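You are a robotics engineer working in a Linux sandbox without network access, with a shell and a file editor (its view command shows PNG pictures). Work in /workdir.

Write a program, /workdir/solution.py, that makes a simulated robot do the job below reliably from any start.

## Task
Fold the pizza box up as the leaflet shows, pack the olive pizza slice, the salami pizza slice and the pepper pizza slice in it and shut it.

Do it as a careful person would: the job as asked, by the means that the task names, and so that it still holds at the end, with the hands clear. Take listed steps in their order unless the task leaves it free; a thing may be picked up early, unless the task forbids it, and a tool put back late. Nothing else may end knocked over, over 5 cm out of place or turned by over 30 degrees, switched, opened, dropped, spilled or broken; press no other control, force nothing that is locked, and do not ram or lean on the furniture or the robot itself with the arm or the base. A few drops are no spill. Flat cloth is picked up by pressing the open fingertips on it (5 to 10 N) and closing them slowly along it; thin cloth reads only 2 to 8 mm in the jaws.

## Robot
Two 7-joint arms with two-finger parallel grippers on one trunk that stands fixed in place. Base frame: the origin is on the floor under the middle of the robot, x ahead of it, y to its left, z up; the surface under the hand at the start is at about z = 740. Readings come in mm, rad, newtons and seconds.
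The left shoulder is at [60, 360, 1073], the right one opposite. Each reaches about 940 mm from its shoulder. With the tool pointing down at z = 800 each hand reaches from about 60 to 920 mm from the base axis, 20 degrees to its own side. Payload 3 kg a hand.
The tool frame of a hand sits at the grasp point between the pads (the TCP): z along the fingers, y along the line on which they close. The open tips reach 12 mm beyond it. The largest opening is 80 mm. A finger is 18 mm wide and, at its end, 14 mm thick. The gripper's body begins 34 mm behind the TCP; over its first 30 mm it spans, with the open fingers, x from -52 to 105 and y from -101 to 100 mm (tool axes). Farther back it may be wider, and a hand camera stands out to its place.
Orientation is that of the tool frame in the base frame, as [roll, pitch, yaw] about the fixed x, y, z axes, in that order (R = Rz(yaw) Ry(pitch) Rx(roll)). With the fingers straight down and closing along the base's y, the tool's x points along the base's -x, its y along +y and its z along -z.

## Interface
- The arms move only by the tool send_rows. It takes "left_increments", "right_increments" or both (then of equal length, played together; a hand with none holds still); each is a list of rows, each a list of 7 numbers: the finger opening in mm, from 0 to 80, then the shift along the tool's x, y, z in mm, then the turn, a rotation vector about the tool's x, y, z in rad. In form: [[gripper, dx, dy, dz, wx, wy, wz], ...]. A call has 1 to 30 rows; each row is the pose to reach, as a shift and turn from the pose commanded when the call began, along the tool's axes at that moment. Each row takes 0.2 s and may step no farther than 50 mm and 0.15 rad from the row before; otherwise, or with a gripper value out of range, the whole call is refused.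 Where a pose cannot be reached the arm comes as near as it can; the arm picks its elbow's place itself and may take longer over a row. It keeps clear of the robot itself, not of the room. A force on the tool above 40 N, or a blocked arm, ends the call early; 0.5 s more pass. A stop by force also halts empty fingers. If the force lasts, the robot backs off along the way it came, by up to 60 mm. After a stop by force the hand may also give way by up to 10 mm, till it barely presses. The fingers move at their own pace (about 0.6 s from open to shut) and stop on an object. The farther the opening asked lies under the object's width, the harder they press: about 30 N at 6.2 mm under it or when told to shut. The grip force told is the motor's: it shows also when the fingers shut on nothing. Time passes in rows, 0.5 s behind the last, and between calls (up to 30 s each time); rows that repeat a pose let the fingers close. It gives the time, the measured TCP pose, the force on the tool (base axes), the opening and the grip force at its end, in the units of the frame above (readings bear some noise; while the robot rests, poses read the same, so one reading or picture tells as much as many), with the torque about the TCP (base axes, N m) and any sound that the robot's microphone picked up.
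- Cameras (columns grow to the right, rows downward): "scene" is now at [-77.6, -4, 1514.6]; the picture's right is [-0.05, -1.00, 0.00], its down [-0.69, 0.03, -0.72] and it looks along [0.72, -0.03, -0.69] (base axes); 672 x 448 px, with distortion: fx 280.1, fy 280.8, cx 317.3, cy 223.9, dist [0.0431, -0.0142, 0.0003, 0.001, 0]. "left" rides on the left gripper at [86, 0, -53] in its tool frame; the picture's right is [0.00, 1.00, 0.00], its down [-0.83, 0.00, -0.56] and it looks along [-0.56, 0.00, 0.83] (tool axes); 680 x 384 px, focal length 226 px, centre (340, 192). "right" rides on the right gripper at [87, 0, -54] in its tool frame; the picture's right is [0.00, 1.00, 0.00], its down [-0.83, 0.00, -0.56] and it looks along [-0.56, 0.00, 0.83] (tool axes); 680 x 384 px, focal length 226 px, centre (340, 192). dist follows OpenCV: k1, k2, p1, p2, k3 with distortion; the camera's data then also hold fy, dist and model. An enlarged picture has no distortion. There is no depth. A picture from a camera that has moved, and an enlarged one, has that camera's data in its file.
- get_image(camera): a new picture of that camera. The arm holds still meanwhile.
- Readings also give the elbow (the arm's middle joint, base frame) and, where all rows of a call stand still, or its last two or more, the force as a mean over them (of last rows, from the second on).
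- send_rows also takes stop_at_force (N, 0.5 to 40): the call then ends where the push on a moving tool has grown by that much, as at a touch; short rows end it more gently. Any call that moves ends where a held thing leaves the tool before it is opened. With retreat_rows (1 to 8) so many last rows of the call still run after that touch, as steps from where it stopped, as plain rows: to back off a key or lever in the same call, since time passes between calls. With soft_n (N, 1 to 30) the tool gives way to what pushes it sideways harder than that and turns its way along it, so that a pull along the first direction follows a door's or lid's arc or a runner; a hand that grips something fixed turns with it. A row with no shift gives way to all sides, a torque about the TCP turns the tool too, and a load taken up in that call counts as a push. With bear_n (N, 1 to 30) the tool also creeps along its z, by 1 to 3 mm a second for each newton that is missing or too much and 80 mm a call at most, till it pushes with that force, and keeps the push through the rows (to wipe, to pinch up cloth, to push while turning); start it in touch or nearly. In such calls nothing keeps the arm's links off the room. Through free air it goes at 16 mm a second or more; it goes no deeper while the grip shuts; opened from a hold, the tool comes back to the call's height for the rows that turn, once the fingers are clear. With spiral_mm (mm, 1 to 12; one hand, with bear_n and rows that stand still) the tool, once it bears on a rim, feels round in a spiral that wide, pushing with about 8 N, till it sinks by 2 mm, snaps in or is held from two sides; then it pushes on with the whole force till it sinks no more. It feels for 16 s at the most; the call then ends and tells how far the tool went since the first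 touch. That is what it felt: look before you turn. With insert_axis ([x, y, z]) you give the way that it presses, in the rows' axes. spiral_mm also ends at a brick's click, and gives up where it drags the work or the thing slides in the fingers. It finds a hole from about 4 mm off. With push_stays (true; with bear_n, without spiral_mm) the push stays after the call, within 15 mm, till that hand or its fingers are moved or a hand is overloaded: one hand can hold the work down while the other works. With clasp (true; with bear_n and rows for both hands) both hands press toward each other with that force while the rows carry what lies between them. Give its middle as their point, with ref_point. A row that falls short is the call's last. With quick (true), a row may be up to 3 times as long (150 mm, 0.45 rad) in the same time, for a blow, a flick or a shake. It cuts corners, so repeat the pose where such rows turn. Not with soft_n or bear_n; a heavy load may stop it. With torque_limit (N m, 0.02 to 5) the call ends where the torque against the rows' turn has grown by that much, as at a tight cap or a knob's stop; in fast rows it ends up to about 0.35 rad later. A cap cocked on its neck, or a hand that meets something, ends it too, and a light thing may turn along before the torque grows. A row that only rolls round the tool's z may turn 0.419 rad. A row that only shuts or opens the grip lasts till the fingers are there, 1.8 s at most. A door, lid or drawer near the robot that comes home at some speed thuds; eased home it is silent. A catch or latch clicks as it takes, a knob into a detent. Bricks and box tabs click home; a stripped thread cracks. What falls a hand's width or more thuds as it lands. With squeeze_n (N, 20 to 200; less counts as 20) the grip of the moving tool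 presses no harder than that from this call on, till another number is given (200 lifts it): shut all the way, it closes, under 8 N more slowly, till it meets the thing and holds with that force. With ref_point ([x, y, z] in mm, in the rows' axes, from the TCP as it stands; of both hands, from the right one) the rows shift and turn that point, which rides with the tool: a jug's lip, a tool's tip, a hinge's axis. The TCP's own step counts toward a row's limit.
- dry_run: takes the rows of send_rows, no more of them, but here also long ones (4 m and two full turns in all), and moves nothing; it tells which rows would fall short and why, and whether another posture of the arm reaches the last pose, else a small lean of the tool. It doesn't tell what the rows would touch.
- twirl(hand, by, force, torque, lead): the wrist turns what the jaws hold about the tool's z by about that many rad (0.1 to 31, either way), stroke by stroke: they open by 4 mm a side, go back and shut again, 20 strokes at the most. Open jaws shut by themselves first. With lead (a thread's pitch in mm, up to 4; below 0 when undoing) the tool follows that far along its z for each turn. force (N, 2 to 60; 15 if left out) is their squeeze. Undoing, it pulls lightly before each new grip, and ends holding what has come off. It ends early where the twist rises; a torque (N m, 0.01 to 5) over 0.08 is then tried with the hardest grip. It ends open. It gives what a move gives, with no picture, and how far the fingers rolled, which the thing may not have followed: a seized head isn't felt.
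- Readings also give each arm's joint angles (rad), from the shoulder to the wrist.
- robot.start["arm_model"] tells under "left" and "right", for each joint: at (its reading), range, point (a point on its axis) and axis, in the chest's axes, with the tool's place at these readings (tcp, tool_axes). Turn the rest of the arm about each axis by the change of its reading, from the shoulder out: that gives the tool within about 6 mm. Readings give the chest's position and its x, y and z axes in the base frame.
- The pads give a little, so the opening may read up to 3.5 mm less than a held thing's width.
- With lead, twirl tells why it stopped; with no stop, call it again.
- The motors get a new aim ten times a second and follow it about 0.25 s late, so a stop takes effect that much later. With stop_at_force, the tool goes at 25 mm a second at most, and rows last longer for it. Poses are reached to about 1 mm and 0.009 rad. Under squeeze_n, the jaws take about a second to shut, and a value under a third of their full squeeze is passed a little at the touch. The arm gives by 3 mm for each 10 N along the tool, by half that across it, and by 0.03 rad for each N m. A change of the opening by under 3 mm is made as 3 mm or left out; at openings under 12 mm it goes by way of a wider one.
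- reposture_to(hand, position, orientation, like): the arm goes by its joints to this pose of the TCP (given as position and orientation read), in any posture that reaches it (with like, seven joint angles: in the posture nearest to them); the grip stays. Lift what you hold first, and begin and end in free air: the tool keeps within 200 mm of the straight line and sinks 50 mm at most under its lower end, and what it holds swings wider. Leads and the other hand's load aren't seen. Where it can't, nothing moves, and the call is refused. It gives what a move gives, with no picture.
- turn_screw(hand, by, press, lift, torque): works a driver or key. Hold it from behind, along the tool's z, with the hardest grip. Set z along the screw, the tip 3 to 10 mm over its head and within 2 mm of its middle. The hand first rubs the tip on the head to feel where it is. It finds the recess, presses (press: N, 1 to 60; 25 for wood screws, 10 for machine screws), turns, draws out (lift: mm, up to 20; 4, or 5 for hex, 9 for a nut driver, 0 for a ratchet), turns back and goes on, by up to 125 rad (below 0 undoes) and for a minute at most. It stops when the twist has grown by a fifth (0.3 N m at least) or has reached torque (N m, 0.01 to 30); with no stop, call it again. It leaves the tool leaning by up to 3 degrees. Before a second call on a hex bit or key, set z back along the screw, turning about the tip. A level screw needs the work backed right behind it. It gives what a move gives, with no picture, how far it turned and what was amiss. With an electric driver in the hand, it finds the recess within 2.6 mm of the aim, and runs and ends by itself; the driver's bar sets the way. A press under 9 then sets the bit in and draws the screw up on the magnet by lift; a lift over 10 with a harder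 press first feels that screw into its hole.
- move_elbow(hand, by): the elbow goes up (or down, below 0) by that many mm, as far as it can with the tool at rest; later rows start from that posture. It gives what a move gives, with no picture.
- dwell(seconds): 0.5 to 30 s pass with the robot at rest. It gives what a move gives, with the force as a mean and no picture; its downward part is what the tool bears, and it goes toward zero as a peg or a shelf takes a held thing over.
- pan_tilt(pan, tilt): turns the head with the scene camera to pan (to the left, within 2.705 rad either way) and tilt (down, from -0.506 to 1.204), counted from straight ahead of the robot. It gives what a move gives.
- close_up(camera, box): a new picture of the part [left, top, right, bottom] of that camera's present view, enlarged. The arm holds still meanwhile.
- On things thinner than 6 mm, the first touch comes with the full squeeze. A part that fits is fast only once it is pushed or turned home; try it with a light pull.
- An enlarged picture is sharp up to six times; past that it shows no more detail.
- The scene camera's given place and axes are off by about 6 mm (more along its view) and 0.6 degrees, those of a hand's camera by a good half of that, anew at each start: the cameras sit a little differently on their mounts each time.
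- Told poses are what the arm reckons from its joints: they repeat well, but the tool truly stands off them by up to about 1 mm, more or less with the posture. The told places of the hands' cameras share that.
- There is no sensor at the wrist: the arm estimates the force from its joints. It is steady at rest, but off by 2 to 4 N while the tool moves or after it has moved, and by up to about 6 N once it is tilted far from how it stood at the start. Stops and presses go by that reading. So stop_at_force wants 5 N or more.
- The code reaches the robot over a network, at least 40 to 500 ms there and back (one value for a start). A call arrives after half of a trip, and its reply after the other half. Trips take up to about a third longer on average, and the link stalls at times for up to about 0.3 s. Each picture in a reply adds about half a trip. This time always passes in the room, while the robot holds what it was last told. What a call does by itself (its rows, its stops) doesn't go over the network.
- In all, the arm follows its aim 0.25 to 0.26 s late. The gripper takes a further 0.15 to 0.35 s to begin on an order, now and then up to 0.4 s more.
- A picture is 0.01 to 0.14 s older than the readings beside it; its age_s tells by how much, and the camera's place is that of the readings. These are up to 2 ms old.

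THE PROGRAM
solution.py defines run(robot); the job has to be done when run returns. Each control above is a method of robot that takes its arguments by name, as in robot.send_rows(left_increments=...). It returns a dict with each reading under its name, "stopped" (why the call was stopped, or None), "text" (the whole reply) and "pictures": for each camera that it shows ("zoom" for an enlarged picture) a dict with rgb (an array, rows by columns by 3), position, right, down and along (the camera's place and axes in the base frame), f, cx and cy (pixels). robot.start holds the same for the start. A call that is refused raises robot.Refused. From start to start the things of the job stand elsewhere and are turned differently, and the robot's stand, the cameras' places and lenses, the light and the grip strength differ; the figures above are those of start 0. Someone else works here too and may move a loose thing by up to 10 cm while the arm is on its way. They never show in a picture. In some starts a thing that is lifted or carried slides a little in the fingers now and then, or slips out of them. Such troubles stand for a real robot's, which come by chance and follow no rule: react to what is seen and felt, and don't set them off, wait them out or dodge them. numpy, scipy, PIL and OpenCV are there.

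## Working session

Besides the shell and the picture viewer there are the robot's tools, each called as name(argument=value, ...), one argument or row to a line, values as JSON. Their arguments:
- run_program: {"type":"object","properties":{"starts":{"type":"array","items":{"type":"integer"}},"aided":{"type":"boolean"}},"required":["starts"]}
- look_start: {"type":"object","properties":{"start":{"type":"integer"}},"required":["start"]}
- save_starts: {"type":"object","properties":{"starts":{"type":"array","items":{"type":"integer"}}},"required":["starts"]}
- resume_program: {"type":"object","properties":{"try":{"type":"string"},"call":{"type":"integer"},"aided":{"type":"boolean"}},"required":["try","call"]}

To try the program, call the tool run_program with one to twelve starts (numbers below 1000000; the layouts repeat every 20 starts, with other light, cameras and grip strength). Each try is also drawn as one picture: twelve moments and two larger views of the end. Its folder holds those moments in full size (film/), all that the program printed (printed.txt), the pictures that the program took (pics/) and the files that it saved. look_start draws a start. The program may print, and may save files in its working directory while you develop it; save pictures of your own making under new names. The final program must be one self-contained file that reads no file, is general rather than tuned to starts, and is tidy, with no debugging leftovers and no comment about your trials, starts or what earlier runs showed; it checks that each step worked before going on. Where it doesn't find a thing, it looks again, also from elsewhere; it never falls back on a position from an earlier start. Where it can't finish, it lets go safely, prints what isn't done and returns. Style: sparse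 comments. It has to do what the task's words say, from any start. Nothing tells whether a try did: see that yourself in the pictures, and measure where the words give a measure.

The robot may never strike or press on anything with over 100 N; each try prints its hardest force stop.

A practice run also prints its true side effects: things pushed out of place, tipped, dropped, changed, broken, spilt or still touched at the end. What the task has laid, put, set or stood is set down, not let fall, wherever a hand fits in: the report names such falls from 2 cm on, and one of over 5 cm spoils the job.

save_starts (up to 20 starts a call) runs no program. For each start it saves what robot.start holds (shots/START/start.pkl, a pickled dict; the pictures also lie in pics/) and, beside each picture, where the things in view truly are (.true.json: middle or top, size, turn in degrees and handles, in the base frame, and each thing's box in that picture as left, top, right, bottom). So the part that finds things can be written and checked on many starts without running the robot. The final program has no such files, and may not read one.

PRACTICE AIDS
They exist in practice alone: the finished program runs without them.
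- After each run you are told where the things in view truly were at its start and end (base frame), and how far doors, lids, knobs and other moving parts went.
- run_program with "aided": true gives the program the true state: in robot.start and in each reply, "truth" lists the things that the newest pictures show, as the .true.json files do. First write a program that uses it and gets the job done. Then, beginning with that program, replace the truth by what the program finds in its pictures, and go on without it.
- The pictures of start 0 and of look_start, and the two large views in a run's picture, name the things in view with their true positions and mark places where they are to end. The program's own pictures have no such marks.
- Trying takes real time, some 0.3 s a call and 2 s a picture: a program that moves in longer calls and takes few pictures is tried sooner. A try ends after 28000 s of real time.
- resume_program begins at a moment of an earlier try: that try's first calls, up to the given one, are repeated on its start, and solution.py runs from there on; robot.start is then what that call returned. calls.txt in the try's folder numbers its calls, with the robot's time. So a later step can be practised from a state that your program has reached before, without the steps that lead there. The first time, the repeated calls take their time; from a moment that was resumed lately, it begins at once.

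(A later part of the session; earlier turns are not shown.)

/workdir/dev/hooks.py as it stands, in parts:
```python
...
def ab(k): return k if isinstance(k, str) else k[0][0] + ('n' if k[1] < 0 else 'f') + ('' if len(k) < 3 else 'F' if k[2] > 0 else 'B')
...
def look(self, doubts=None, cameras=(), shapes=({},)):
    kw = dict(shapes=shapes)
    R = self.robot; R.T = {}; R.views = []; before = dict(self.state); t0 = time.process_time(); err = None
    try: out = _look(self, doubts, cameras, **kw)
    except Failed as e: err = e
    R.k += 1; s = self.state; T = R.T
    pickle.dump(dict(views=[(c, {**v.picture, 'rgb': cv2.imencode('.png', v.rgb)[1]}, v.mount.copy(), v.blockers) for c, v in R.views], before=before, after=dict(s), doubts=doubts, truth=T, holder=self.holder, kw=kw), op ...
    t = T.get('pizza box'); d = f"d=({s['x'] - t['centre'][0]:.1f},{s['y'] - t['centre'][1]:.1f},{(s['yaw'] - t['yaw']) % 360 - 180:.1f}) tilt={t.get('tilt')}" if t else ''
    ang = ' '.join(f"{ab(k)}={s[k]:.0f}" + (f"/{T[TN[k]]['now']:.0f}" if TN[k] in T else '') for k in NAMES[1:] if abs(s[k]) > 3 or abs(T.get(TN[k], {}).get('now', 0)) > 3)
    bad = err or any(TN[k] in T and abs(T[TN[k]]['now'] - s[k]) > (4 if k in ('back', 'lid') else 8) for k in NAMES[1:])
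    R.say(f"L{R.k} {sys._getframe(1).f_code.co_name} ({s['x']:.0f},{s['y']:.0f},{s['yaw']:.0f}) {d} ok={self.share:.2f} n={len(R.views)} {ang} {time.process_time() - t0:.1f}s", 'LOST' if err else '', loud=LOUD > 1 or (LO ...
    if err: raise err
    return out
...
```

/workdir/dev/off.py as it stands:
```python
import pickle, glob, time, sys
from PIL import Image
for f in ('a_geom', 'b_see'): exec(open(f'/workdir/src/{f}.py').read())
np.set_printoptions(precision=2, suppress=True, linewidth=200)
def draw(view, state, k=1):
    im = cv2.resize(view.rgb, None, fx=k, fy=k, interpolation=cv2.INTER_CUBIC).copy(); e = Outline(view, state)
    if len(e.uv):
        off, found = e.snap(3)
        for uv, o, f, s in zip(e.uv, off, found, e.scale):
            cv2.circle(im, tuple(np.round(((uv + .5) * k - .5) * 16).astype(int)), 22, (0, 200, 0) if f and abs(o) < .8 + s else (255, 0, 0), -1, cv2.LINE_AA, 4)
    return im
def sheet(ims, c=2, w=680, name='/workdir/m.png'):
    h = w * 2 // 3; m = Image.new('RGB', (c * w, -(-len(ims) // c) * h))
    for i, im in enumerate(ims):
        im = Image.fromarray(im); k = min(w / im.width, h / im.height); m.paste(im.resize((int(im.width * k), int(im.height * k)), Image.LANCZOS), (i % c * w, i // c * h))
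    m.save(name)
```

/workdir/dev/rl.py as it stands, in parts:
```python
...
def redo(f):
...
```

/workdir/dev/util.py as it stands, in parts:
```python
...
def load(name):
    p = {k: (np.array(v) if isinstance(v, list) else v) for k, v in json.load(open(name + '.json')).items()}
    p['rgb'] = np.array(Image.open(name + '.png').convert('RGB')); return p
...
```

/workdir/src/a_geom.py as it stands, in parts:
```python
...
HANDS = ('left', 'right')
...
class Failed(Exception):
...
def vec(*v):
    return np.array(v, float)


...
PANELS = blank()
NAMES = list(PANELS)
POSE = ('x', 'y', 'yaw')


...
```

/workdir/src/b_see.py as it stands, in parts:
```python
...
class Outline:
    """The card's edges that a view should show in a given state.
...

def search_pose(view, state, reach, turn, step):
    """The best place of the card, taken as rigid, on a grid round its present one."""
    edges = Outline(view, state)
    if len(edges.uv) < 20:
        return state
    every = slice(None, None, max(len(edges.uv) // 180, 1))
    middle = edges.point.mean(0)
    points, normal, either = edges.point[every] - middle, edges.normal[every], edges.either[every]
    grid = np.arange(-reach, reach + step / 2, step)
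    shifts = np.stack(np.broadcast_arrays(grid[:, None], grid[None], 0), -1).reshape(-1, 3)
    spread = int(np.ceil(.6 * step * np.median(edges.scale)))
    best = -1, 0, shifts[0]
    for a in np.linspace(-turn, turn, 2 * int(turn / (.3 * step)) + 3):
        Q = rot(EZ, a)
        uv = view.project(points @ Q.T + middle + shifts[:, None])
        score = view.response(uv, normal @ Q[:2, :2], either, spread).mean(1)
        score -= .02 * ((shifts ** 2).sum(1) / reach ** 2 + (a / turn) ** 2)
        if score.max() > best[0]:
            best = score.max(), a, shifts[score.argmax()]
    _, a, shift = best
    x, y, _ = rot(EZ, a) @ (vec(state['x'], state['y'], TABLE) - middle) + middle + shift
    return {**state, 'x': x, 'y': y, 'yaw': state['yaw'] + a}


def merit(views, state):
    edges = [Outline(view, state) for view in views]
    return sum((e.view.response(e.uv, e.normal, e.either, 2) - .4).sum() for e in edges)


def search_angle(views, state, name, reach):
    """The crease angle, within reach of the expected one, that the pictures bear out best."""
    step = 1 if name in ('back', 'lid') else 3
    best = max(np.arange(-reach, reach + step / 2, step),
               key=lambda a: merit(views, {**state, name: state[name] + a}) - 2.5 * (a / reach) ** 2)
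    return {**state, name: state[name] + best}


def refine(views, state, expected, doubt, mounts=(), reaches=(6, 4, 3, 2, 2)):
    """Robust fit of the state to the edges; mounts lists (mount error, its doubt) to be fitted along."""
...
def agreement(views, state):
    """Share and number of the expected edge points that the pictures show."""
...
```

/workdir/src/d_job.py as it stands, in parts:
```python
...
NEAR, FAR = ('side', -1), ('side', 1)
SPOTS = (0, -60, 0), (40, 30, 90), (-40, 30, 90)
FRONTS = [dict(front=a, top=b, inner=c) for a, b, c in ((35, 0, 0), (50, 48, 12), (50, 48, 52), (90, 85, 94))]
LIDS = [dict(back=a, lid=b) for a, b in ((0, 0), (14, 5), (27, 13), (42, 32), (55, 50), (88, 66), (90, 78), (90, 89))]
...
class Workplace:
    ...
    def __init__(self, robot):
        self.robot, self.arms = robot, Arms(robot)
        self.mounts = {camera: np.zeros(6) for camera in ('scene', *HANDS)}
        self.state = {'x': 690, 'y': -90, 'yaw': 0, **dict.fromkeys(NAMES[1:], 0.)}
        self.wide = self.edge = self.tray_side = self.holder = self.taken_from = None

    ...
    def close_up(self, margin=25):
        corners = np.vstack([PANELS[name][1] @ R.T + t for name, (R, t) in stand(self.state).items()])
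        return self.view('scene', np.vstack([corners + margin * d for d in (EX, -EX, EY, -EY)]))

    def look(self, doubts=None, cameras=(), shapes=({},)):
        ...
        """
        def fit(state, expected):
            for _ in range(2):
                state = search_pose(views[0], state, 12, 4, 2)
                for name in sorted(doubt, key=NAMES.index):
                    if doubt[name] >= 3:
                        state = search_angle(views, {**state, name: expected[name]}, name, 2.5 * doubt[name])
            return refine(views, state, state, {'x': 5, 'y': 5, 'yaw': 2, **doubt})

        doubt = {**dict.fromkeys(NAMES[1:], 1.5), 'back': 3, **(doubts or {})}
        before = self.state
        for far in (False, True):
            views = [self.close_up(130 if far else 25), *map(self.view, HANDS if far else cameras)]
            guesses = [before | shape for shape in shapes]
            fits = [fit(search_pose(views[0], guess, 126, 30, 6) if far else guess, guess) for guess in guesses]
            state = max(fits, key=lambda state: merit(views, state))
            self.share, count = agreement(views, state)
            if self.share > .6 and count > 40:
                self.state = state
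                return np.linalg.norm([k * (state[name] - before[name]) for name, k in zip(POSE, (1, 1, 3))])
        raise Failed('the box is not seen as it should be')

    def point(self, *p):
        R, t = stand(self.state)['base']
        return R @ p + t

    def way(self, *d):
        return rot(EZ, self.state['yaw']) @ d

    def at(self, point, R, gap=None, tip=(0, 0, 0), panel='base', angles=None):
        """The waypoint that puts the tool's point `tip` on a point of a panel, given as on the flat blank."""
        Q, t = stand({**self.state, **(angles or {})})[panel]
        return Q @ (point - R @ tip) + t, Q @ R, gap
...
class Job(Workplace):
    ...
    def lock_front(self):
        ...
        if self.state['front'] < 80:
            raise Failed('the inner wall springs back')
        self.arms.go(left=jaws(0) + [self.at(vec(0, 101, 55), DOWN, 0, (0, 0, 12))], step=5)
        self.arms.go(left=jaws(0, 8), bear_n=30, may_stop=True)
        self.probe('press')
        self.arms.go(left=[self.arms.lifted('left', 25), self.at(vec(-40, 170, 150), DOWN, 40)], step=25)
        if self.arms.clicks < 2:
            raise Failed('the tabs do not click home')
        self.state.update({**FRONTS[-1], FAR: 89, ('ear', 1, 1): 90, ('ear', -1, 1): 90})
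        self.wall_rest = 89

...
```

View /workdir/m.png

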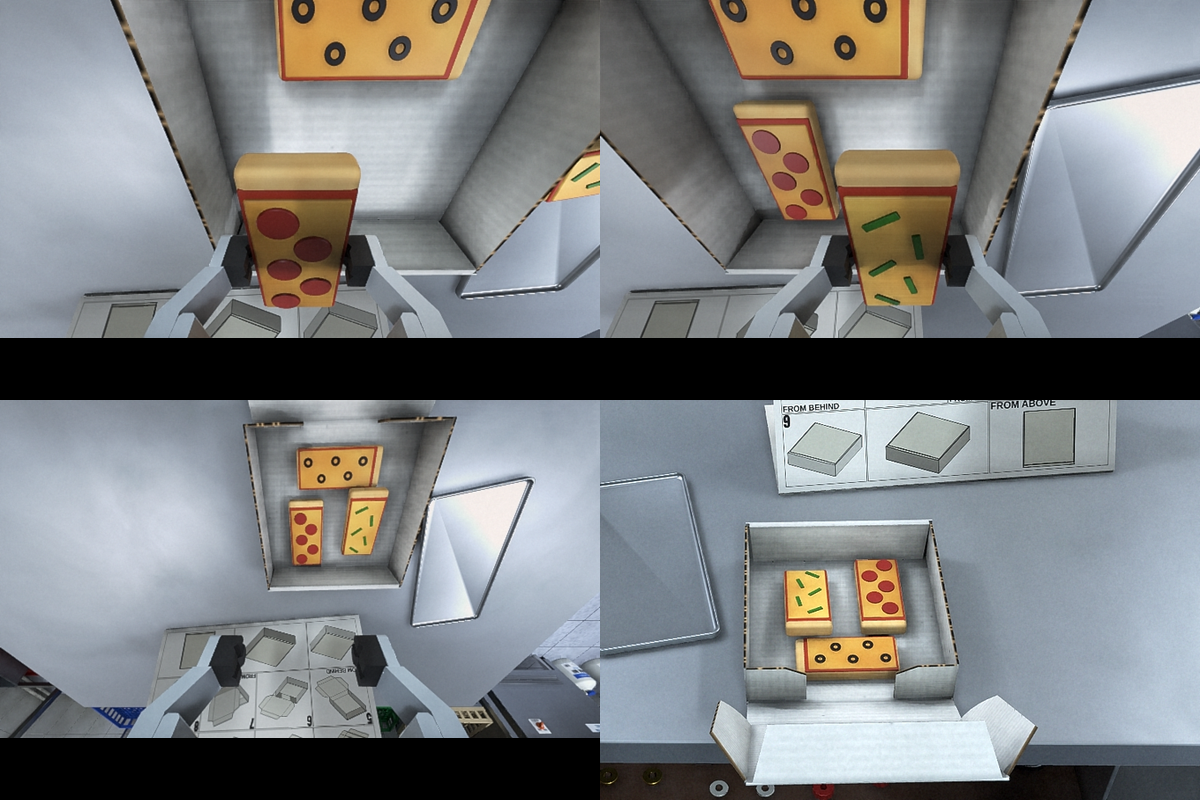

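```bash
cd /workdir && cat dev/rl.py; python3 dev/rl.py 068_start15 20 24 t
```

```text
# usage: rl.py run look[,look..] [t]  -> redo looks offline and draw them (t: draw the truth's angles)
import sys, glob
src = ''.join(open(f).read() for f in sorted(glob.glob('/workdir/src/*.py')))
exec(open('/workdir/dev/off.py').read()); exec(src)
exec(open('/workdir/dev/hooks.py').read().split('class Spy')[0])
np.set_printoptions(precision=1)
def redo(f):
    d = pickle.load(open(f, 'rb')); V = [(c, View({**p, 'rgb': cv2.imdecode(p['rgb'], 1)}, m, b)) for c, p, m, b in d['views']]
    w = Job.__new__(Job); w.state = dict(d['before']); it = iter(V + V * 3); w.holder = d['holder']; used = []
    def nxt(*a, **k): v = next(it)[1]; used.append(v); return v
    w.view = w.close_up = nxt
    cams = []
    for c, _ in V[1:]:
        if c == 'scene': break
        cams.append(c)
    try: w.look(d['doubts'], cams, **d.get('kw', {})); ok = True
    except Failed: ok = False
    s, T = w.state, d['truth']; t = T.get('pizza box')
    e = vec(s['x'] - t['centre'][0], s['y'] - t['centre'][1], (s['yaw'] - t['yaw']) % 360 - 180) if t else None
    return d, w, ok, e, used[-1 - len(cams):], {k: (s[k], T[TN[k]]['now']) for k in NAMES[1:] if TN[k] in T}
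if __name__ == '__main__':
    run = sorted(glob.glob('/workdir/runs/*'))[-1] if sys.argv[1] == '-' else glob.glob(f'/workdir/runs/{sys.argv[1]}*')[0]; ims = []
    for k in sys.argv[2].split(','):
        d, w, ok, e, views, ang = redo(f'{run}/look{int(k):03d}.pkl')
        print(k, ok, e, round(w.share, 2), ' '.join(f'{ab(k)}={a:.0f}/{b:.0f}' for k, (a, b) in ang.items() if max(abs(a), abs(b)) > 3))
        s = dict(w.state)
        if 't' in sys.argv[3:]:
            s.update({k: b for k, (a, b) in ang.items()})
            if e is not None: s.update(x=s['x'] - e[0], y=s['y'] - e[1], yaw=s['yaw'] - e[2])
        ims += [v.rgb if 'r' in sys.argv[3:] else draw(v, s, 2) for v in views]
    sheet(ims, min(len(ims), 2), 760)
20 True [ 0.8 -8.1 -0.2] 0.68 front=91/89 top=85/89 inner=94/90 back=30/29 lid=13/12 flap=64/58 sn=89/90 enF=90/90 enB=89/90 sf=92/91 efF=90/90
```

View /workdir/m.png

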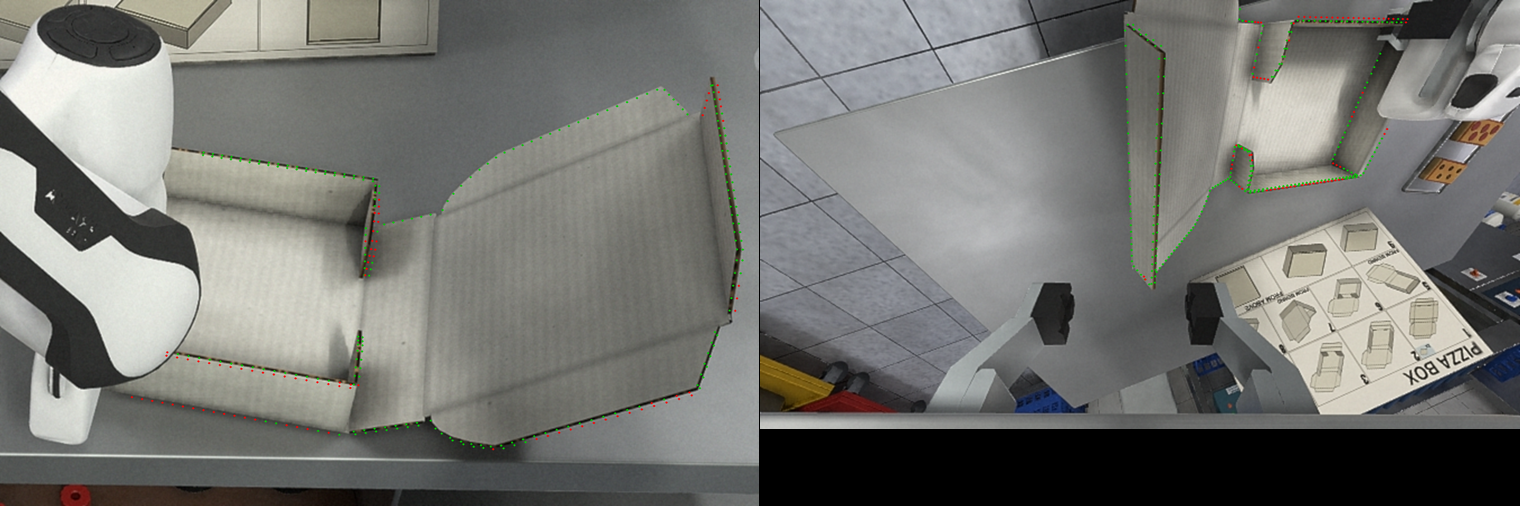

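```bash
cd /workdir && cat > /tmp/t.py <<'E'
import sys; sys.argv=['x']; __name__='m'
exec(open('/workdir/dev/rl.py').read())
d,w,ok,e,views,ang=redo('/workdir/runs/068_start15/look020.pkl')
s=dict(w.state); print(merit(views,s),[merit([v],s) for v in views], agreement(views,s))
b=d['before']; print({ab(k):round(b[k],1) for k in b})
doubt={**dict.fromkeys(NAMES[1:],1.5),'back':3,**d['doubts']}
st=dict(b)
for _ in range(2):
    for name in sorted(doubt,key=NAMES.index):
        if doubt[name]>=3: st=search_angle(views,{**st,name:b[name]},name,2.5*doubt[name])
print({ab(k):round(st[k],1) for k in st})
st=refine(views,st,st,{'x':5,'y':5,'yaw':2,**doubt}); print({ab(k):round(st[k],1) for k in st}); print(merit(views,st),[merit([v],st) for v in views],agreement(views,st))
sheet([draw(v,x,2) for x in (s,st) for v in views],2,700)
E
python3 /tmp/t.py; nproc
```

```text
193.89632 [np.float32(105.15852), np.float32(88.73779)] (np.float64(0.6833333333333333), np.int64(451))
{'x': np.float64(644.7), 'y': np.float64(-109.0), 'yaw': np.float64(-12.0), 'front': np.float64(90.9), 'top': np.float64(85.4), 'inner': np.float64(94.3), 'back': 30, 'lid': 15, 'flap': 62.0, 'sn': np.float64(89.7), 'wn': np.float64(0.1), 'enF': np.float64(90.0), 'enB': np.float64(88.7), 'sf': np.float64(91.5), 'wf': np.float64(0.5), 'efF': np.float64(90.0), 'efB': np.float64(88.0)}
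{'x': np.float64(644.7), 'y': np.float64(-109.0), 'yaw': np.float64(-12.0), 'front': np.float64(90.9), 'top': np.float64(85.4), 'inner': np.float64(94.3), 'back': np.float64(25.5), 'lid': np.float64(16.0), 'flap': np.float64(57.0), 'sn': np.float64(89.7), 'wn': np.float64(0.1), 'enF': np.float64(90.0), 'enB': np.float64(88.7), 'sf': np.float64(91.5), 'wf': np.float64(0.5), 'efF': np.float64(90.0), 'efB': np.float64(88.0)}
{'x': np.float64(645.2), 'y': np.float64(-110.2), 'yaw': np.float64(-12.0), 'front': np.float64(91.5), 'top': np.float64(85.0), 'inner': np.float64(93.9), 'back': np.float64(27.3), 'lid': np.float64(14.2), 'flap': np.float64(58.8), 'sn': np.float64(89.5), 'wn': np.float64(-0.1), 'enF': np.float64(90.0), 'enB': np.float64(89.8), 'sf': np.float64(91.2), 'wf': np.float64(0.7), 'efF': np.float64(90.0), 'efB': np.float64(90.0)}
338.7547 [np.float32(170.89307), np.float32(167.86163)] (np.float64(0.9548989113530326), np.int64(614))
2
```

View /workdir/m.png

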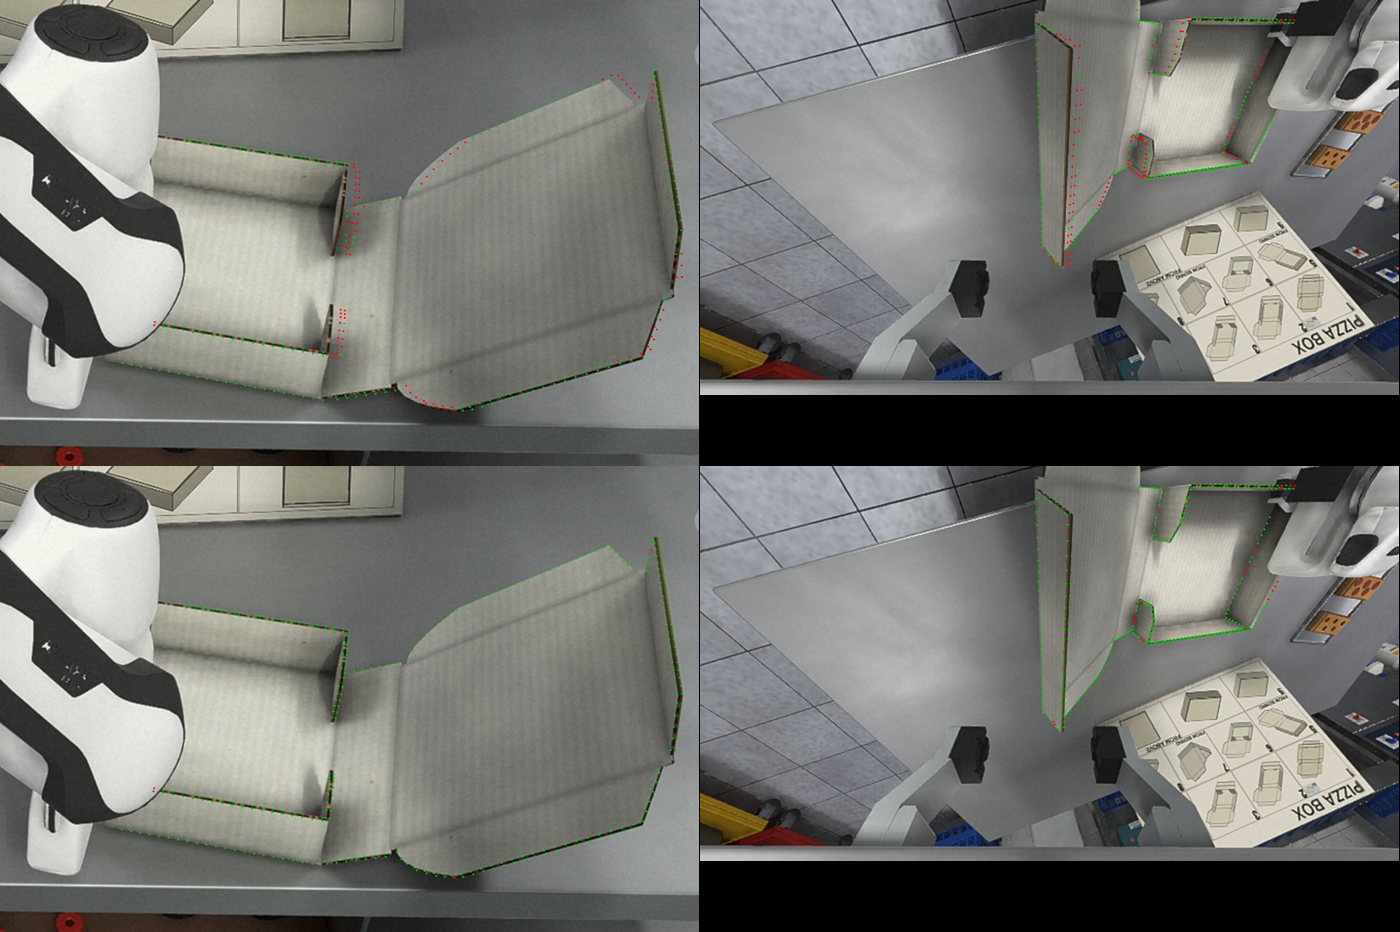

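```bash
cd /workdir && cat > dev/ev.py <<'E'
# usage: ev.py run-prefix...  -> replay all looks, list the poor ones
import sys; args = sys.argv[1:]; sys.argv = ['x']; __name__ = 'm'
exec(open('/workdir/dev/rl.py').read())
from multiprocessing import Pool
def one(f):
    t0 = time.process_time(); d, w, ok, e, views, ang = redo(f)
    worst = {ab(k): f'{a:.0f}/{b:.0f}' for k, (a, b) in ang.items() if abs(a - b) > (4 if k in ('back', 'lid') else 5 if k == 'flap' else 8)}
    return f[14:], ok, e, w.share, worst, time.process_time() - t0, [a - b for k, (a, b) in ang.items() if k == 'flap' and b > 80 and 'flap' in (d['doubts'] or {})]
fs = sorted(f for a in args for f in glob.glob(f'/workdir/runs/{a}*/look*.pkl'))
import types; sys.modules['m'] = types.ModuleType('m'); sys.modules['m'].one = one
with Pool(2) as p: res = p.map(one, fs)
for f, ok, e, share, worst, t, _ in res:
    if not ok or share < .78 or worst or e is not None and abs(e - (1.5, -.5, 0)).max() > 3: print(f, ok, e, round(share, 2), worst)
E = np.array([r[2] for r in res if r[2] is not None]); print(len(res), E.mean(0), E.std(0), np.percentile([r[3] for r in res], (0, 5, 25, 50)) * 100, np.mean([r[5] for r in res]), vec(*sum([r[6] for r in res], [])))
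E
python3 - <<'E'
s=open('src/d_job.py').read()
a=s.index("        def fit(state, expected):"); b=s.index("    def point(self, *p):")
s=s[:a]+'''        def fit(state, expected):
            for name in sorted(doubt, key=NAMES.index):
                if doubt[name] >= 3:
                    state = search_angle(views, {**state, name: expected[name]}, name, 2.5 * doubt[name])
            return refine(views, state, state, {'x': 5, 'y': 5, 'yaw': 2, **doubt})

        doubt = {**dict.fromkeys(NAMES[1:], 1.5), 'back': 3, **(doubts or {})}
        doubt = {name: doubt[name] for name in doubt if name not in self.fixed}
        before = self.state
        for far in (False, True):
            views = [self.close_up(130 if far else 25), *map(self.view, HANDS if far else cameras)]
            fits = []
            for shape, panels in product(shapes, (TRAY, NAMES)):
                guess = before | shape
                start = search_pose(views[0], guess, 126, 30, 6, panels) if far else guess
                state = fit(search_pose(views[0], start, 12, 4, 2, panels) if panels is TRAY else start, guess)
                fits.append(state)
                if agreement(views, state)[0] < .9:
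                    fits.append(fit(search_pose(views[0], state, 12, 4, 2, panels), guess))
            state = max(fits, key=lambda state: merit(views, state))
            self.share, count = agreement(views, state)
            if self.share > .66 and count > 40:
                self.state = state
                return np.linalg.norm([k * (state[name] - before[name]) for name, k in zip(POSE, (1, 1, 3))])
        raise Failed('the box is not seen as it should be')

    def fix(self, angles):
        self.state.update(angles)
        self.fixed |= set(angles)

'''+s[b:]
s=s.replace("        self.wide = self.edge","        self.fixed = set()\n        self.wide = self.edge")
s=s.replace("        self.state.update({**FRONTS[-1], FAR: 89, ('ear', 1, 1): 90, ('ear', -1, 1): 90})","        self.fix({**FRONTS[-1], NEAR: 89.3, FAR: 89.8, ('ear', 1, 1): 90, ('ear', -1, 1): 90})")
s=s.replace("(90, 85, 94))]","(89.5, 88.5, 91))]")
open('src/d_job.py','w').write(s)
s=open('src/a_geom.py').read()
s=s.replace("NAMES = list(PANELS)\n","NAMES = list(PANELS)\nTRAY = [name for name in NAMES if name not in ('back', 'lid', 'flap', ('wing', -1), ('wing', 1))]\n")
open('src/a_geom.py','w').write(s)
s=open('src/b_see.py').read()
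s=s.replace('''def search_pose(view, state, reach, turn, step):
    """The best place of the card, taken as rigid, on a grid round its present one."""
    edges = Outline(view, state)
    if len(edges.uv) < 20:
        return state
    every = slice(None, None, max(len(edges.uv) // 180, 1))
''','''def search_pose(view, state, reach, turn, step, panels=NAMES):
    """The best place of the card, taken as rigid and judged by those panels, on a grid round its present one."""
    edges = Outline(view, state)
    every = np.flatnonzero(np.isin(edges.owner, [NAMES.index(name) for name in panels]))
    if len(every) < 20:
        return state
    every = every[::max(len(every) // 180, 1)]
''')
open('src/b_see.py','w').write(s)
s=open('dev/rl.py').read()
s=s.replace("    def nxt(","""    w.fixed = d.get('fixed', set())
    if 'fixed' not in d and w.state['front'] > 80 and 'front' not in (d['doubts'] or {}): w.fix({**FRONTS[-1], NEAR: 89.3, FAR: 89.8, ('ear', 1, 1): 90, ('ear', -1, 1): 90})
    if 'fixed' not in d and w.state['back'] > 15: w.fix({('ear', 1, -1): 90, ('ear', -1, -1): 89.5})
    def nxt(""")
open('dev/rl.py','w').write(s)
s=open('dev/hooks.py').read()
s=s.replace("holder=self.holder, kw=kw","holder=self.holder, fixed=set(self.fixed), kw=kw")
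open('dev/hooks.py','w').write(s)
E
time python3 dev/ev.py 068
```

```text
068_start1/look015.pkl True [ 2.2 -2.1 -0.2] 0.91 {'efF': '81/90'}
068_start1/look036.pkl True [ 1.5 -0.  -0.1] 0.78 {}
068_start15/look014.pkl True [ 0.  -1.1  0.3] 0.89 {'top': '47/55', 'inner': '34/23'}
068_start15/look015.pkl True [ 1.7 -0.5 -0.2] 0.9 {'enF': '80/90'}
068_start15/look023.pkl True [ 1.6 -0.1 -0.2] 0.77 {'flap': '101/94'}
068_start15/look024.pkl True [1.4 0.3 0.5] 0.82 {'flap': '101/94'}
068_start15/look025.pkl True [0.3 0.3 0.5] 0.87 {'flap': '101/94'}
068_start15/look026.pkl True [0.4 0.2 0.5] 0.87 {'flap': '101/94'}
068_start15/look027.pkl True [0.  0.2 0.5] 0.87 {'flap': '102/94'}
068_start15/look029.pkl True [0.7 0.2 0.5] 0.89 {'flap': '102/94'}
068_start15/look031.pkl True [1.3 0.3 0.6] 0.86 {'flap': '102/94'}
068_start15/look032.pkl True [1.3 0.2 0.6] 0.84 {'flap': '102/94'}
068_start15/look034.pkl True [1.6 0.2 0.5] 0.84 {'flap': '102/94'}
068_start15/look035.pkl True [1.1 0.2 0.5] 0.85 {'flap': '102/94'}
068_start15/look047.pkl True [ 2.1 -1.3 -0.1] 0.73 {}
068_start15/look051.pkl True [ 1.4 -1.   0.1] 0.69 {}
068_start17/look032.pkl True [-1.7 -0.7  0.3] 0.86 {}
068_start18/look013.pkl True [ 2.4 -3.1  0.5] 0.88 {'efF': '79/90'}
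068_start3/look009.pkl True [-1.7  1.5 -0.1] 0.89 {}
068_start3/look015.pkl True [ 1.9 -1.3  0.3] 0.9 {'efF': '80/90'}
068_start3/look023.pkl True [1.3 1.5 0.4] 0.76 {}
068_start3/look025.pkl True [0.7 1.  0.1] 0.8 {'wf': '61/52'}
068_start3/look026.pkl True [0.7 1.  0. ] 0.76 {}
068_start3/look027.pkl True [ 1.1  1.  -0.1] 0.75 {'wf': '60/52'}
068_start3/look028.pkl True [-0.4  1.  -0. ] 0.79 {'wf': '60/52'}
068_start3/look029.pkl True [ 0.1  1.  -0.2] 0.8 {'wf': '62/52'}
068_start3/look030.pkl True [ 0.2  1.  -0.2] 0.77 {'wf': '62/52'}
068_start3/look034.pkl True [1.  0.9 0. ] 0.76 {}
068_start5/look034.pkl True [-2.2  0.2 -0.3] 0.87 {}
219 [ 0.8 -0.5  0. ] [1.  0.9 0.3] [68.9 78.3 85.3 89.7] 0.9497887687442919 [1.8 2.8 3.4 1.9 0.7 2.5]
real	1m46.503s
user	3m25.682s
sys	0m3.313s
```

```bash
cd /workdir && python3 - <<'E'
import sys; sys.argv=['x']; __name__='m'
exec(open('/workdir/dev/rl.py').read())
ims=[]
for f in ('068_start15/look051','068_start3/look026','068_start3/look034','068_start1/look036'):
    d,w,ok,e,views,ang=redo(f'/workdir/runs/{f}.pkl'); ims.append(draw(views[0],w.state,2)); print({ab(k):round(float(v),1) for k,v in w.state.items() if k in ('back','lid','flap') or k[0]=='wing'}, {ab(k):v[1] for k,v in ang.items()})
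sheet(ims,2,640)
E
```

```text
{'back': 89.3, 'lid': 87.2, 'flap': 102.2, 'wn': 87.4, 'wf': 87.5} {'wn': 87.7, 'enB': 89.9}
{'back': 27.5, 'lid': 8.4, 'flap': 99.8, 'wn': 49.8, 'wf': 59.7} {'front': 89.4, 'top': 89.1, 'inner': 90.1, 'flap': 99.7, 'sn': 89.1, 'enF': 89.6, 'enB': 88.8, 'wf': 51.9}
{'back': 88.7, 'lid': 91.9, 'flap': 100.1, 'wn': 88.0, 'wf': 88.0} {'sn': 89.2, 'wn': 87.8, 'enB': 90.0, 'sf': 89.9, 'wf': 88.0, 'efB': 90.0}
{'back': 88.3, 'lid': 92.3, 'flap': 99.0, 'wn': 88.0, 'wf': 88.0} {'enB': 90.0, 'efB': 90.0}
```

View /workdir/m.png

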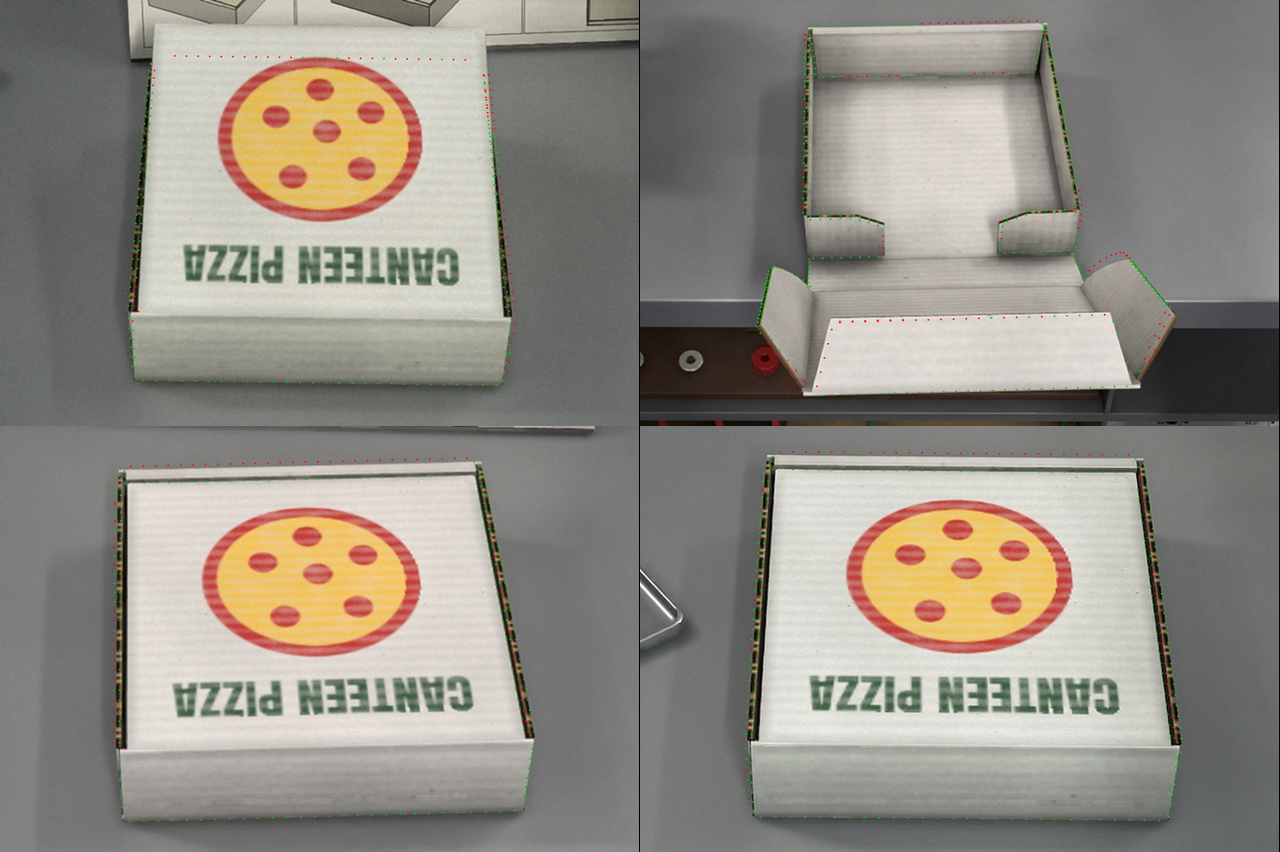

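```bash
cd /workdir && awk -F'[][]' '($2>=85 && $2<=92) || ($2>=223 && $2<=236)' runs/068_start15/log.txt | cut -c1-170; for s in 1 3 5 17 18; do grep -A8 "== raise_front" runs/068_start$s/log.txt | sed -n '3,8p' | cut -c1-110; echo; done; python3 - <<'E'
import pickle
for k in (30,31):
    d=pickle.load(open(f'/workdir/runs/068_start15/look{k:03d}.pkl','rb')); print({k:(v['centre'],v.get('tilt')) for k,v in d['truth'].items() if 'slice' in k})
E
```

```text
[85]   mv [('r', 1, ([ 538.4, -241.2,  780.9]), ([-0.9, -0.4,  1.1]), 2.9, 43.6)] 186.2
[86]   mv [('l', 6, ([639.5, 108.4, 790.1]), ([-0.8, -0.2,  1.2]), 69.9, 0.2)] 188.2
[87]   mv [('l', 30, ([641.9, -59.6, 827.9]), ([-1.7,  7. ,  4.5]), 69.3, 0.2)] 195.0
[88]   mv [('l', 4, ([641.3, -65.4, 807.3]), ([-2.2,  4.4,  6.4]), 69.5, 0.0)] 196.5
[89]   mv [('l', 21, ([640.6, -72.8, 793.1]), ([-4.5,  0.7,  7. ]), 39.5, 0.1)] 201.5
[90]   mv [('l', 7, ([640.9, -74.5, 787.1]), ([-5.7, -1.2, 15.5]), 24.9, 7.8)] 203.7
[91]   mv [('l', 13, ([642.2, -78.2, 785.2]), ([-3.8,  1.6,  3.8]), 28.3, 7.3)] 205.9
[91]    stop: stopped in row 8 (left hand): the force on the tool passed its limit at 41 N (the readings
[92] FAIL1 n=92 ([640.0, -172.0, 741.0], 180.0, 0) front=90 top=96 inner=48 sn=90 enF=92 sf=90 efF=92
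[223]   mv [('l', 2, ([714.7, 323.6, 805.3]), ([-2.4, -0.5, -0.5]), 66.3, 0.1)] 517.3
[224] S14 take p[-0.9 -0.4]0
[225]   mv [('l', 5, ([713.9, 323.7, 759.8]), ([-3.6,  0.7, -0.8]), 66.3, 0.0)] 519.5
[226]   mv [('l', 1, ([713.8, 323.7, 759.8]), ([-3.6,  0.7, -0.8]), 52.2, 0.0)] 520.9
[227]   mv [('l', 1, ([713.9, 323.7, 759.9]), ([-3.9,  0.6,  0.4]), 43.5, 3.9)] 522.2
[228]   mv [('l', 5, ([713.8, 323.6, 827.6]), ([-2.3,  0.9, -1.4]), 46.5, 0.0)] 524.0
[229] L30 pack (657,-42,-90) d=(2.0,0.1,0.5) tilt=0 ok=0.89 n=1 front=93/89 top=84/89 inner=93/90 back=24 lid=13 flap=102 sn=89/89 wn=51/52 enF=90/90 enB=90/90 sf=91 wf=5
[230]   mv [('l', 20, ([686.6,  -1.5, 828.4]), ([-1.5,  3.2,  0.3]), 46.5, 0.0)] 529.6
[232] FAIL2 n=232 ([655.0, -42.0, 741.0], 90.0, 0) front=89 top=89 inner=90 back=25 sn=89 wn=52 enF=90 enB=90 sf=90 efF=90 efB=90
[233]   mv [('l', 9, ([686.5,  -1. , 898. ]), ([-2.2, -0.7, -2.3]), 68.6, 0.0)] 533.5
[234]   mv [('l', 3, ([686.2,  -0.9, 998.2]), ([-2.1, -1.4,  1.3]), 68.6, 0.0)] 534.9
[93]   mv [('l', 6, ([644.3, 105.2, 790.2]), ([-1.5,  1.3,  1. ]), 69.8, 0.0)] 181.6
[94]   mv [('l', 30, ([643.2, -60.6, 827.6]), ([2.1, 6. , 6.2]), 68.8, 0.2)] 188.2
[95]   mv [('l', 4, ([642.8, -67.1, 808.5]), ([-0.7,  6.2, 11.4]), 69.1, 0.2)] 189.5
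[96]   mv [('l', 21, ([641.4, -75.2, 792.4]), ([0.4, 1.4, 5.2]), 40.3, 0.5)] 194.3
[97]   mv [('l', 7, ([642.9, -75.3, 788. ]), ([ 0.7, -1.7,  3. ]), 23.4, 2.3)] 196.7
[97]    stop: stopped in row 7 (left hand): the held thing left the tool; the commanded pose is now the 

[93]   mv [('l', 6, ([640.1, 109.8, 789.7]), ([-0.3,  0.2,  0.4]), 70.0, 0.0)] 186.3
[94]   mv [('l', 30, ([639.5, -57.4, 827.9]), ([0.4, 6.8, 3.2]), 69.3, 0.2)] 193.0
[95]   mv [('l', 4, ([639.4, -64.1, 806.2]), ([-0.5,  3.2,  6.3]), 69.8, 0.1)] 194.4
[96]   mv [('l', 21, ([638.6, -70.7, 792.8]), ([-0.7,  1.7,  5.8]), 39.8, 0.1)] 199.2
[97]   mv [('l', 7, ([639. , -72.2, 785.4]), ([0. , 0. , 1.6]), 23.4, 5.2)] 201.8
[97]    stop: stopped in row 7 (left hand): the held thing left the tool; the commanded pose is now the 

[86]   mv [('l', 6, ([643.9, 108.2, 789.9]), ([-0.3,  0.1,  0.1]), 70.0, 0.1)] 199.5
[87]   mv [('l', 30, ([642.8, -58.7, 827.3]), ([-0.5,  1.9,  3.5]), 69.3, 0.1)] 206.4
[88]   mv [('l', 4, ([642.8, -65.4, 806.2]), ([0.4, 1.1, 5.7]), 69.6, 0.0)] 208.1
[89]   mv [('l', 21, ([641.9, -72.7, 793. ]), ([-1.1, -1.5,  5.2]), 40.3, 0.1)] 213.2
[90]   mv [('l', 7, ([642.2, -74. , 784.9]), ([-1.6, -0.8,  9.9]), 23.4, 3.1)] 215.5
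[91]   mv [('l', 13, ([641.8, -70.9, 766. ]), ([ 0.7, -0.5,  2.2]), 18.5, 4.5)] 219.9

[86]   mv [('l', 6, ([673.3, 110.3, 790.1]), ([ 1.4,  0.3, -0.3]), 69.9, 0.0)] 181.3
[87]   mv [('l', 30, ([672.5, -56.3, 828.3]), ([4.3, 8.7, 2.6]), 68.5, 0.1)] 188.0
[88]   mv [('l', 4, ([672.6, -63.2, 808.7]), ([2.9, 4.1, 8.3]), 69.3, 0.0)] 189.4
[89]   mv [('l', 21, ([670.8, -71.4, 792.7]), ([-0.6,  1.7,  3.9]), 39.7, 0.0)] 194.3
[90]   mv [('l', 7, ([670.9, -71.7, 783.4]), ([1.6, 1.1, 7.7]), 24.1, 2.3)] 196.8
[91]   mv [('l', 13, ([671.3, -69.6, 767.7]), ([1.7, 1.4, 3.5]), 21.8, 10.6)] 200.6

[86]   mv [('l', 6, ([638.2,  91.4, 790.3]), ([-2.5,  1.5,  1.6]), 70.0, 0.1)] 173.8
[87]   mv [('l', 30, ([641.1, -75.5, 828.2]), ([0.4, 8.3, 5.1]), 69.3, 0.0)] 180.4
[88]   mv [('l', 4, ([640.9, -82.2, 806.8]), ([1.2, 5.4, 9.3]), 69.7, 0.1)] 181.8
[89]   mv [('l', 21, ([639.7, -90. , 792.7]), ([-1.1,  5.1,  5.9]), 40.2, 0.1)] 186.6
[90]   mv [('l', 7, ([640.4, -90.4, 786.1]), ([-1.9,  4.2, 13.7]), 23.4, 4.2)] 188.6
[91]   mv [('l', 13, ([641.2, -86.9, 768.3]), ([0.3, 0.6, 2.7]), 18.3, 7.6)] 192.4

{'olive pizza slice': ([593.0, -44.0, 752.0], 0), 'salami pizza slice': ([688.0, -81.0, 752.0], 0), 'pepper pizza slice': ([714.0, 325.0, 753.0], 0)}
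{'olive pizza slice': ([593.0, -44.0, 752.0], 0), 'salami pizza slice': ([688.0, -81.0, 752.0], 0), 'pepper pizza slice': ([714.0, 325.0, 753.0], 0)}
```

```bash
cd /workdir && for s in 1 3 5 15 17 18; do echo start $s; awk '/== fold_wings/{f=1} /== pack/{f=0} f' runs/068_start$s/log.txt | python3 -c "
import sys,re
L=[l for l in sys.stdin if ' mv ' in l or 'stop' in l]
out=[]
for l in L:
    m=re.search(r\"'l', (\d+), \(\[(.*?)\]\), \(\[(.*?)\]\), ([\d.]+), ([\d.-]+)\)\] ([\d.]+)\",l)
    if not m: out.append('STOP'); continue
    g=float(m[4])
    if g<54: out.append(f'{g}/{m[5]}')
    elif out and out[-1]!='|': out.append('|')
print(' '.join(out))
"; done
```

```text
start 1
38.9/0.0 38.9/0.0 38.9/0.1 2.9/27.5 2.9/26.6 36.0/0.1 | 51.8/0.2 45.7/2.6 STOP 45.7/2.3 45.7/2.8 45.7/2.6 45.4/2.3 | 51.5/0.1 45.7/1.5 STOP 46.1/0.6 45.7/0.8 46.1/0.6 46.1/0.8 | 51.8/0.1 47.2/3.3 47.2/4.0 46.4/2.4 46.4/2.0 |
start 3
51.8/0.1 46.1/1.6 46.4/2.9 46.3/2.5 46.3/1.6 | 51.7/0.1 45.9/1.1 STOP 45.9/1.7 46.4/3.3 46.1/1.5 STOP 46.1/2.0 46.1/2.2 | 52.0/0.0 46.4/1.7 46.8/3.2 46.6/2.5 46.6/2.8 |
start 5
38.9/0.0 38.9/0.0 38.9/0.1 3.0/29.0 3.0/29.2 36.0/0.0 | 51.8/0.1 46.2/0.8 46.2/1.3 46.9/2.0 46.5/2.2 | 51.8/0.0 46.5/2.1 46.5/2.3 46.2/1.2 46.9/2.1 | 51.8/0.1 46.2/1.3 46.2/1.0 STOP | 52.1/0.1 44.9/1.7 44.6/1.5 44.6/1.8 44.6/1.7 |
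start 15
51.9/0.1 46.0/1.2 STOP 46.0/0.8 46.0/1.2 46.0/1.3 46.0/1.1 | 52.1/0.1 46.7/3.0 46.5/2.5 46.2/0.5 46.4/1.1 | 52.2/0.0 43.5/3.9 46.5/0.0 46.5/0.0 | 51.7/0.0 46.0/1.8 STOP 46.0/1.7 46.0/0.7 45.8/1.1 45.8/0.7 |
start 17
51.9/0.0 46.2/1.1 46.6/1.8 46.8/2.7 46.8/2.8 | 51.9/0.1 47.2/3.1 47.2/2.8 47.2/3.6 47.5/3.5 | 52.5/0.0 45.1/1.3 45.1/1.5 45.1/1.1 45.1/1.3 |
start 18
51.8/0.0 46.8/3.8 46.5/2.8 46.5/2.9 46.6/3.0 | 52.5/0.1 45.1/2.4 45.4/3.1 45.2/1.5 45.1/2.1 | 52.2/0.0 45.2/3.0 44.9/2.2 44.8/2.0 44.7/1.2 |
```

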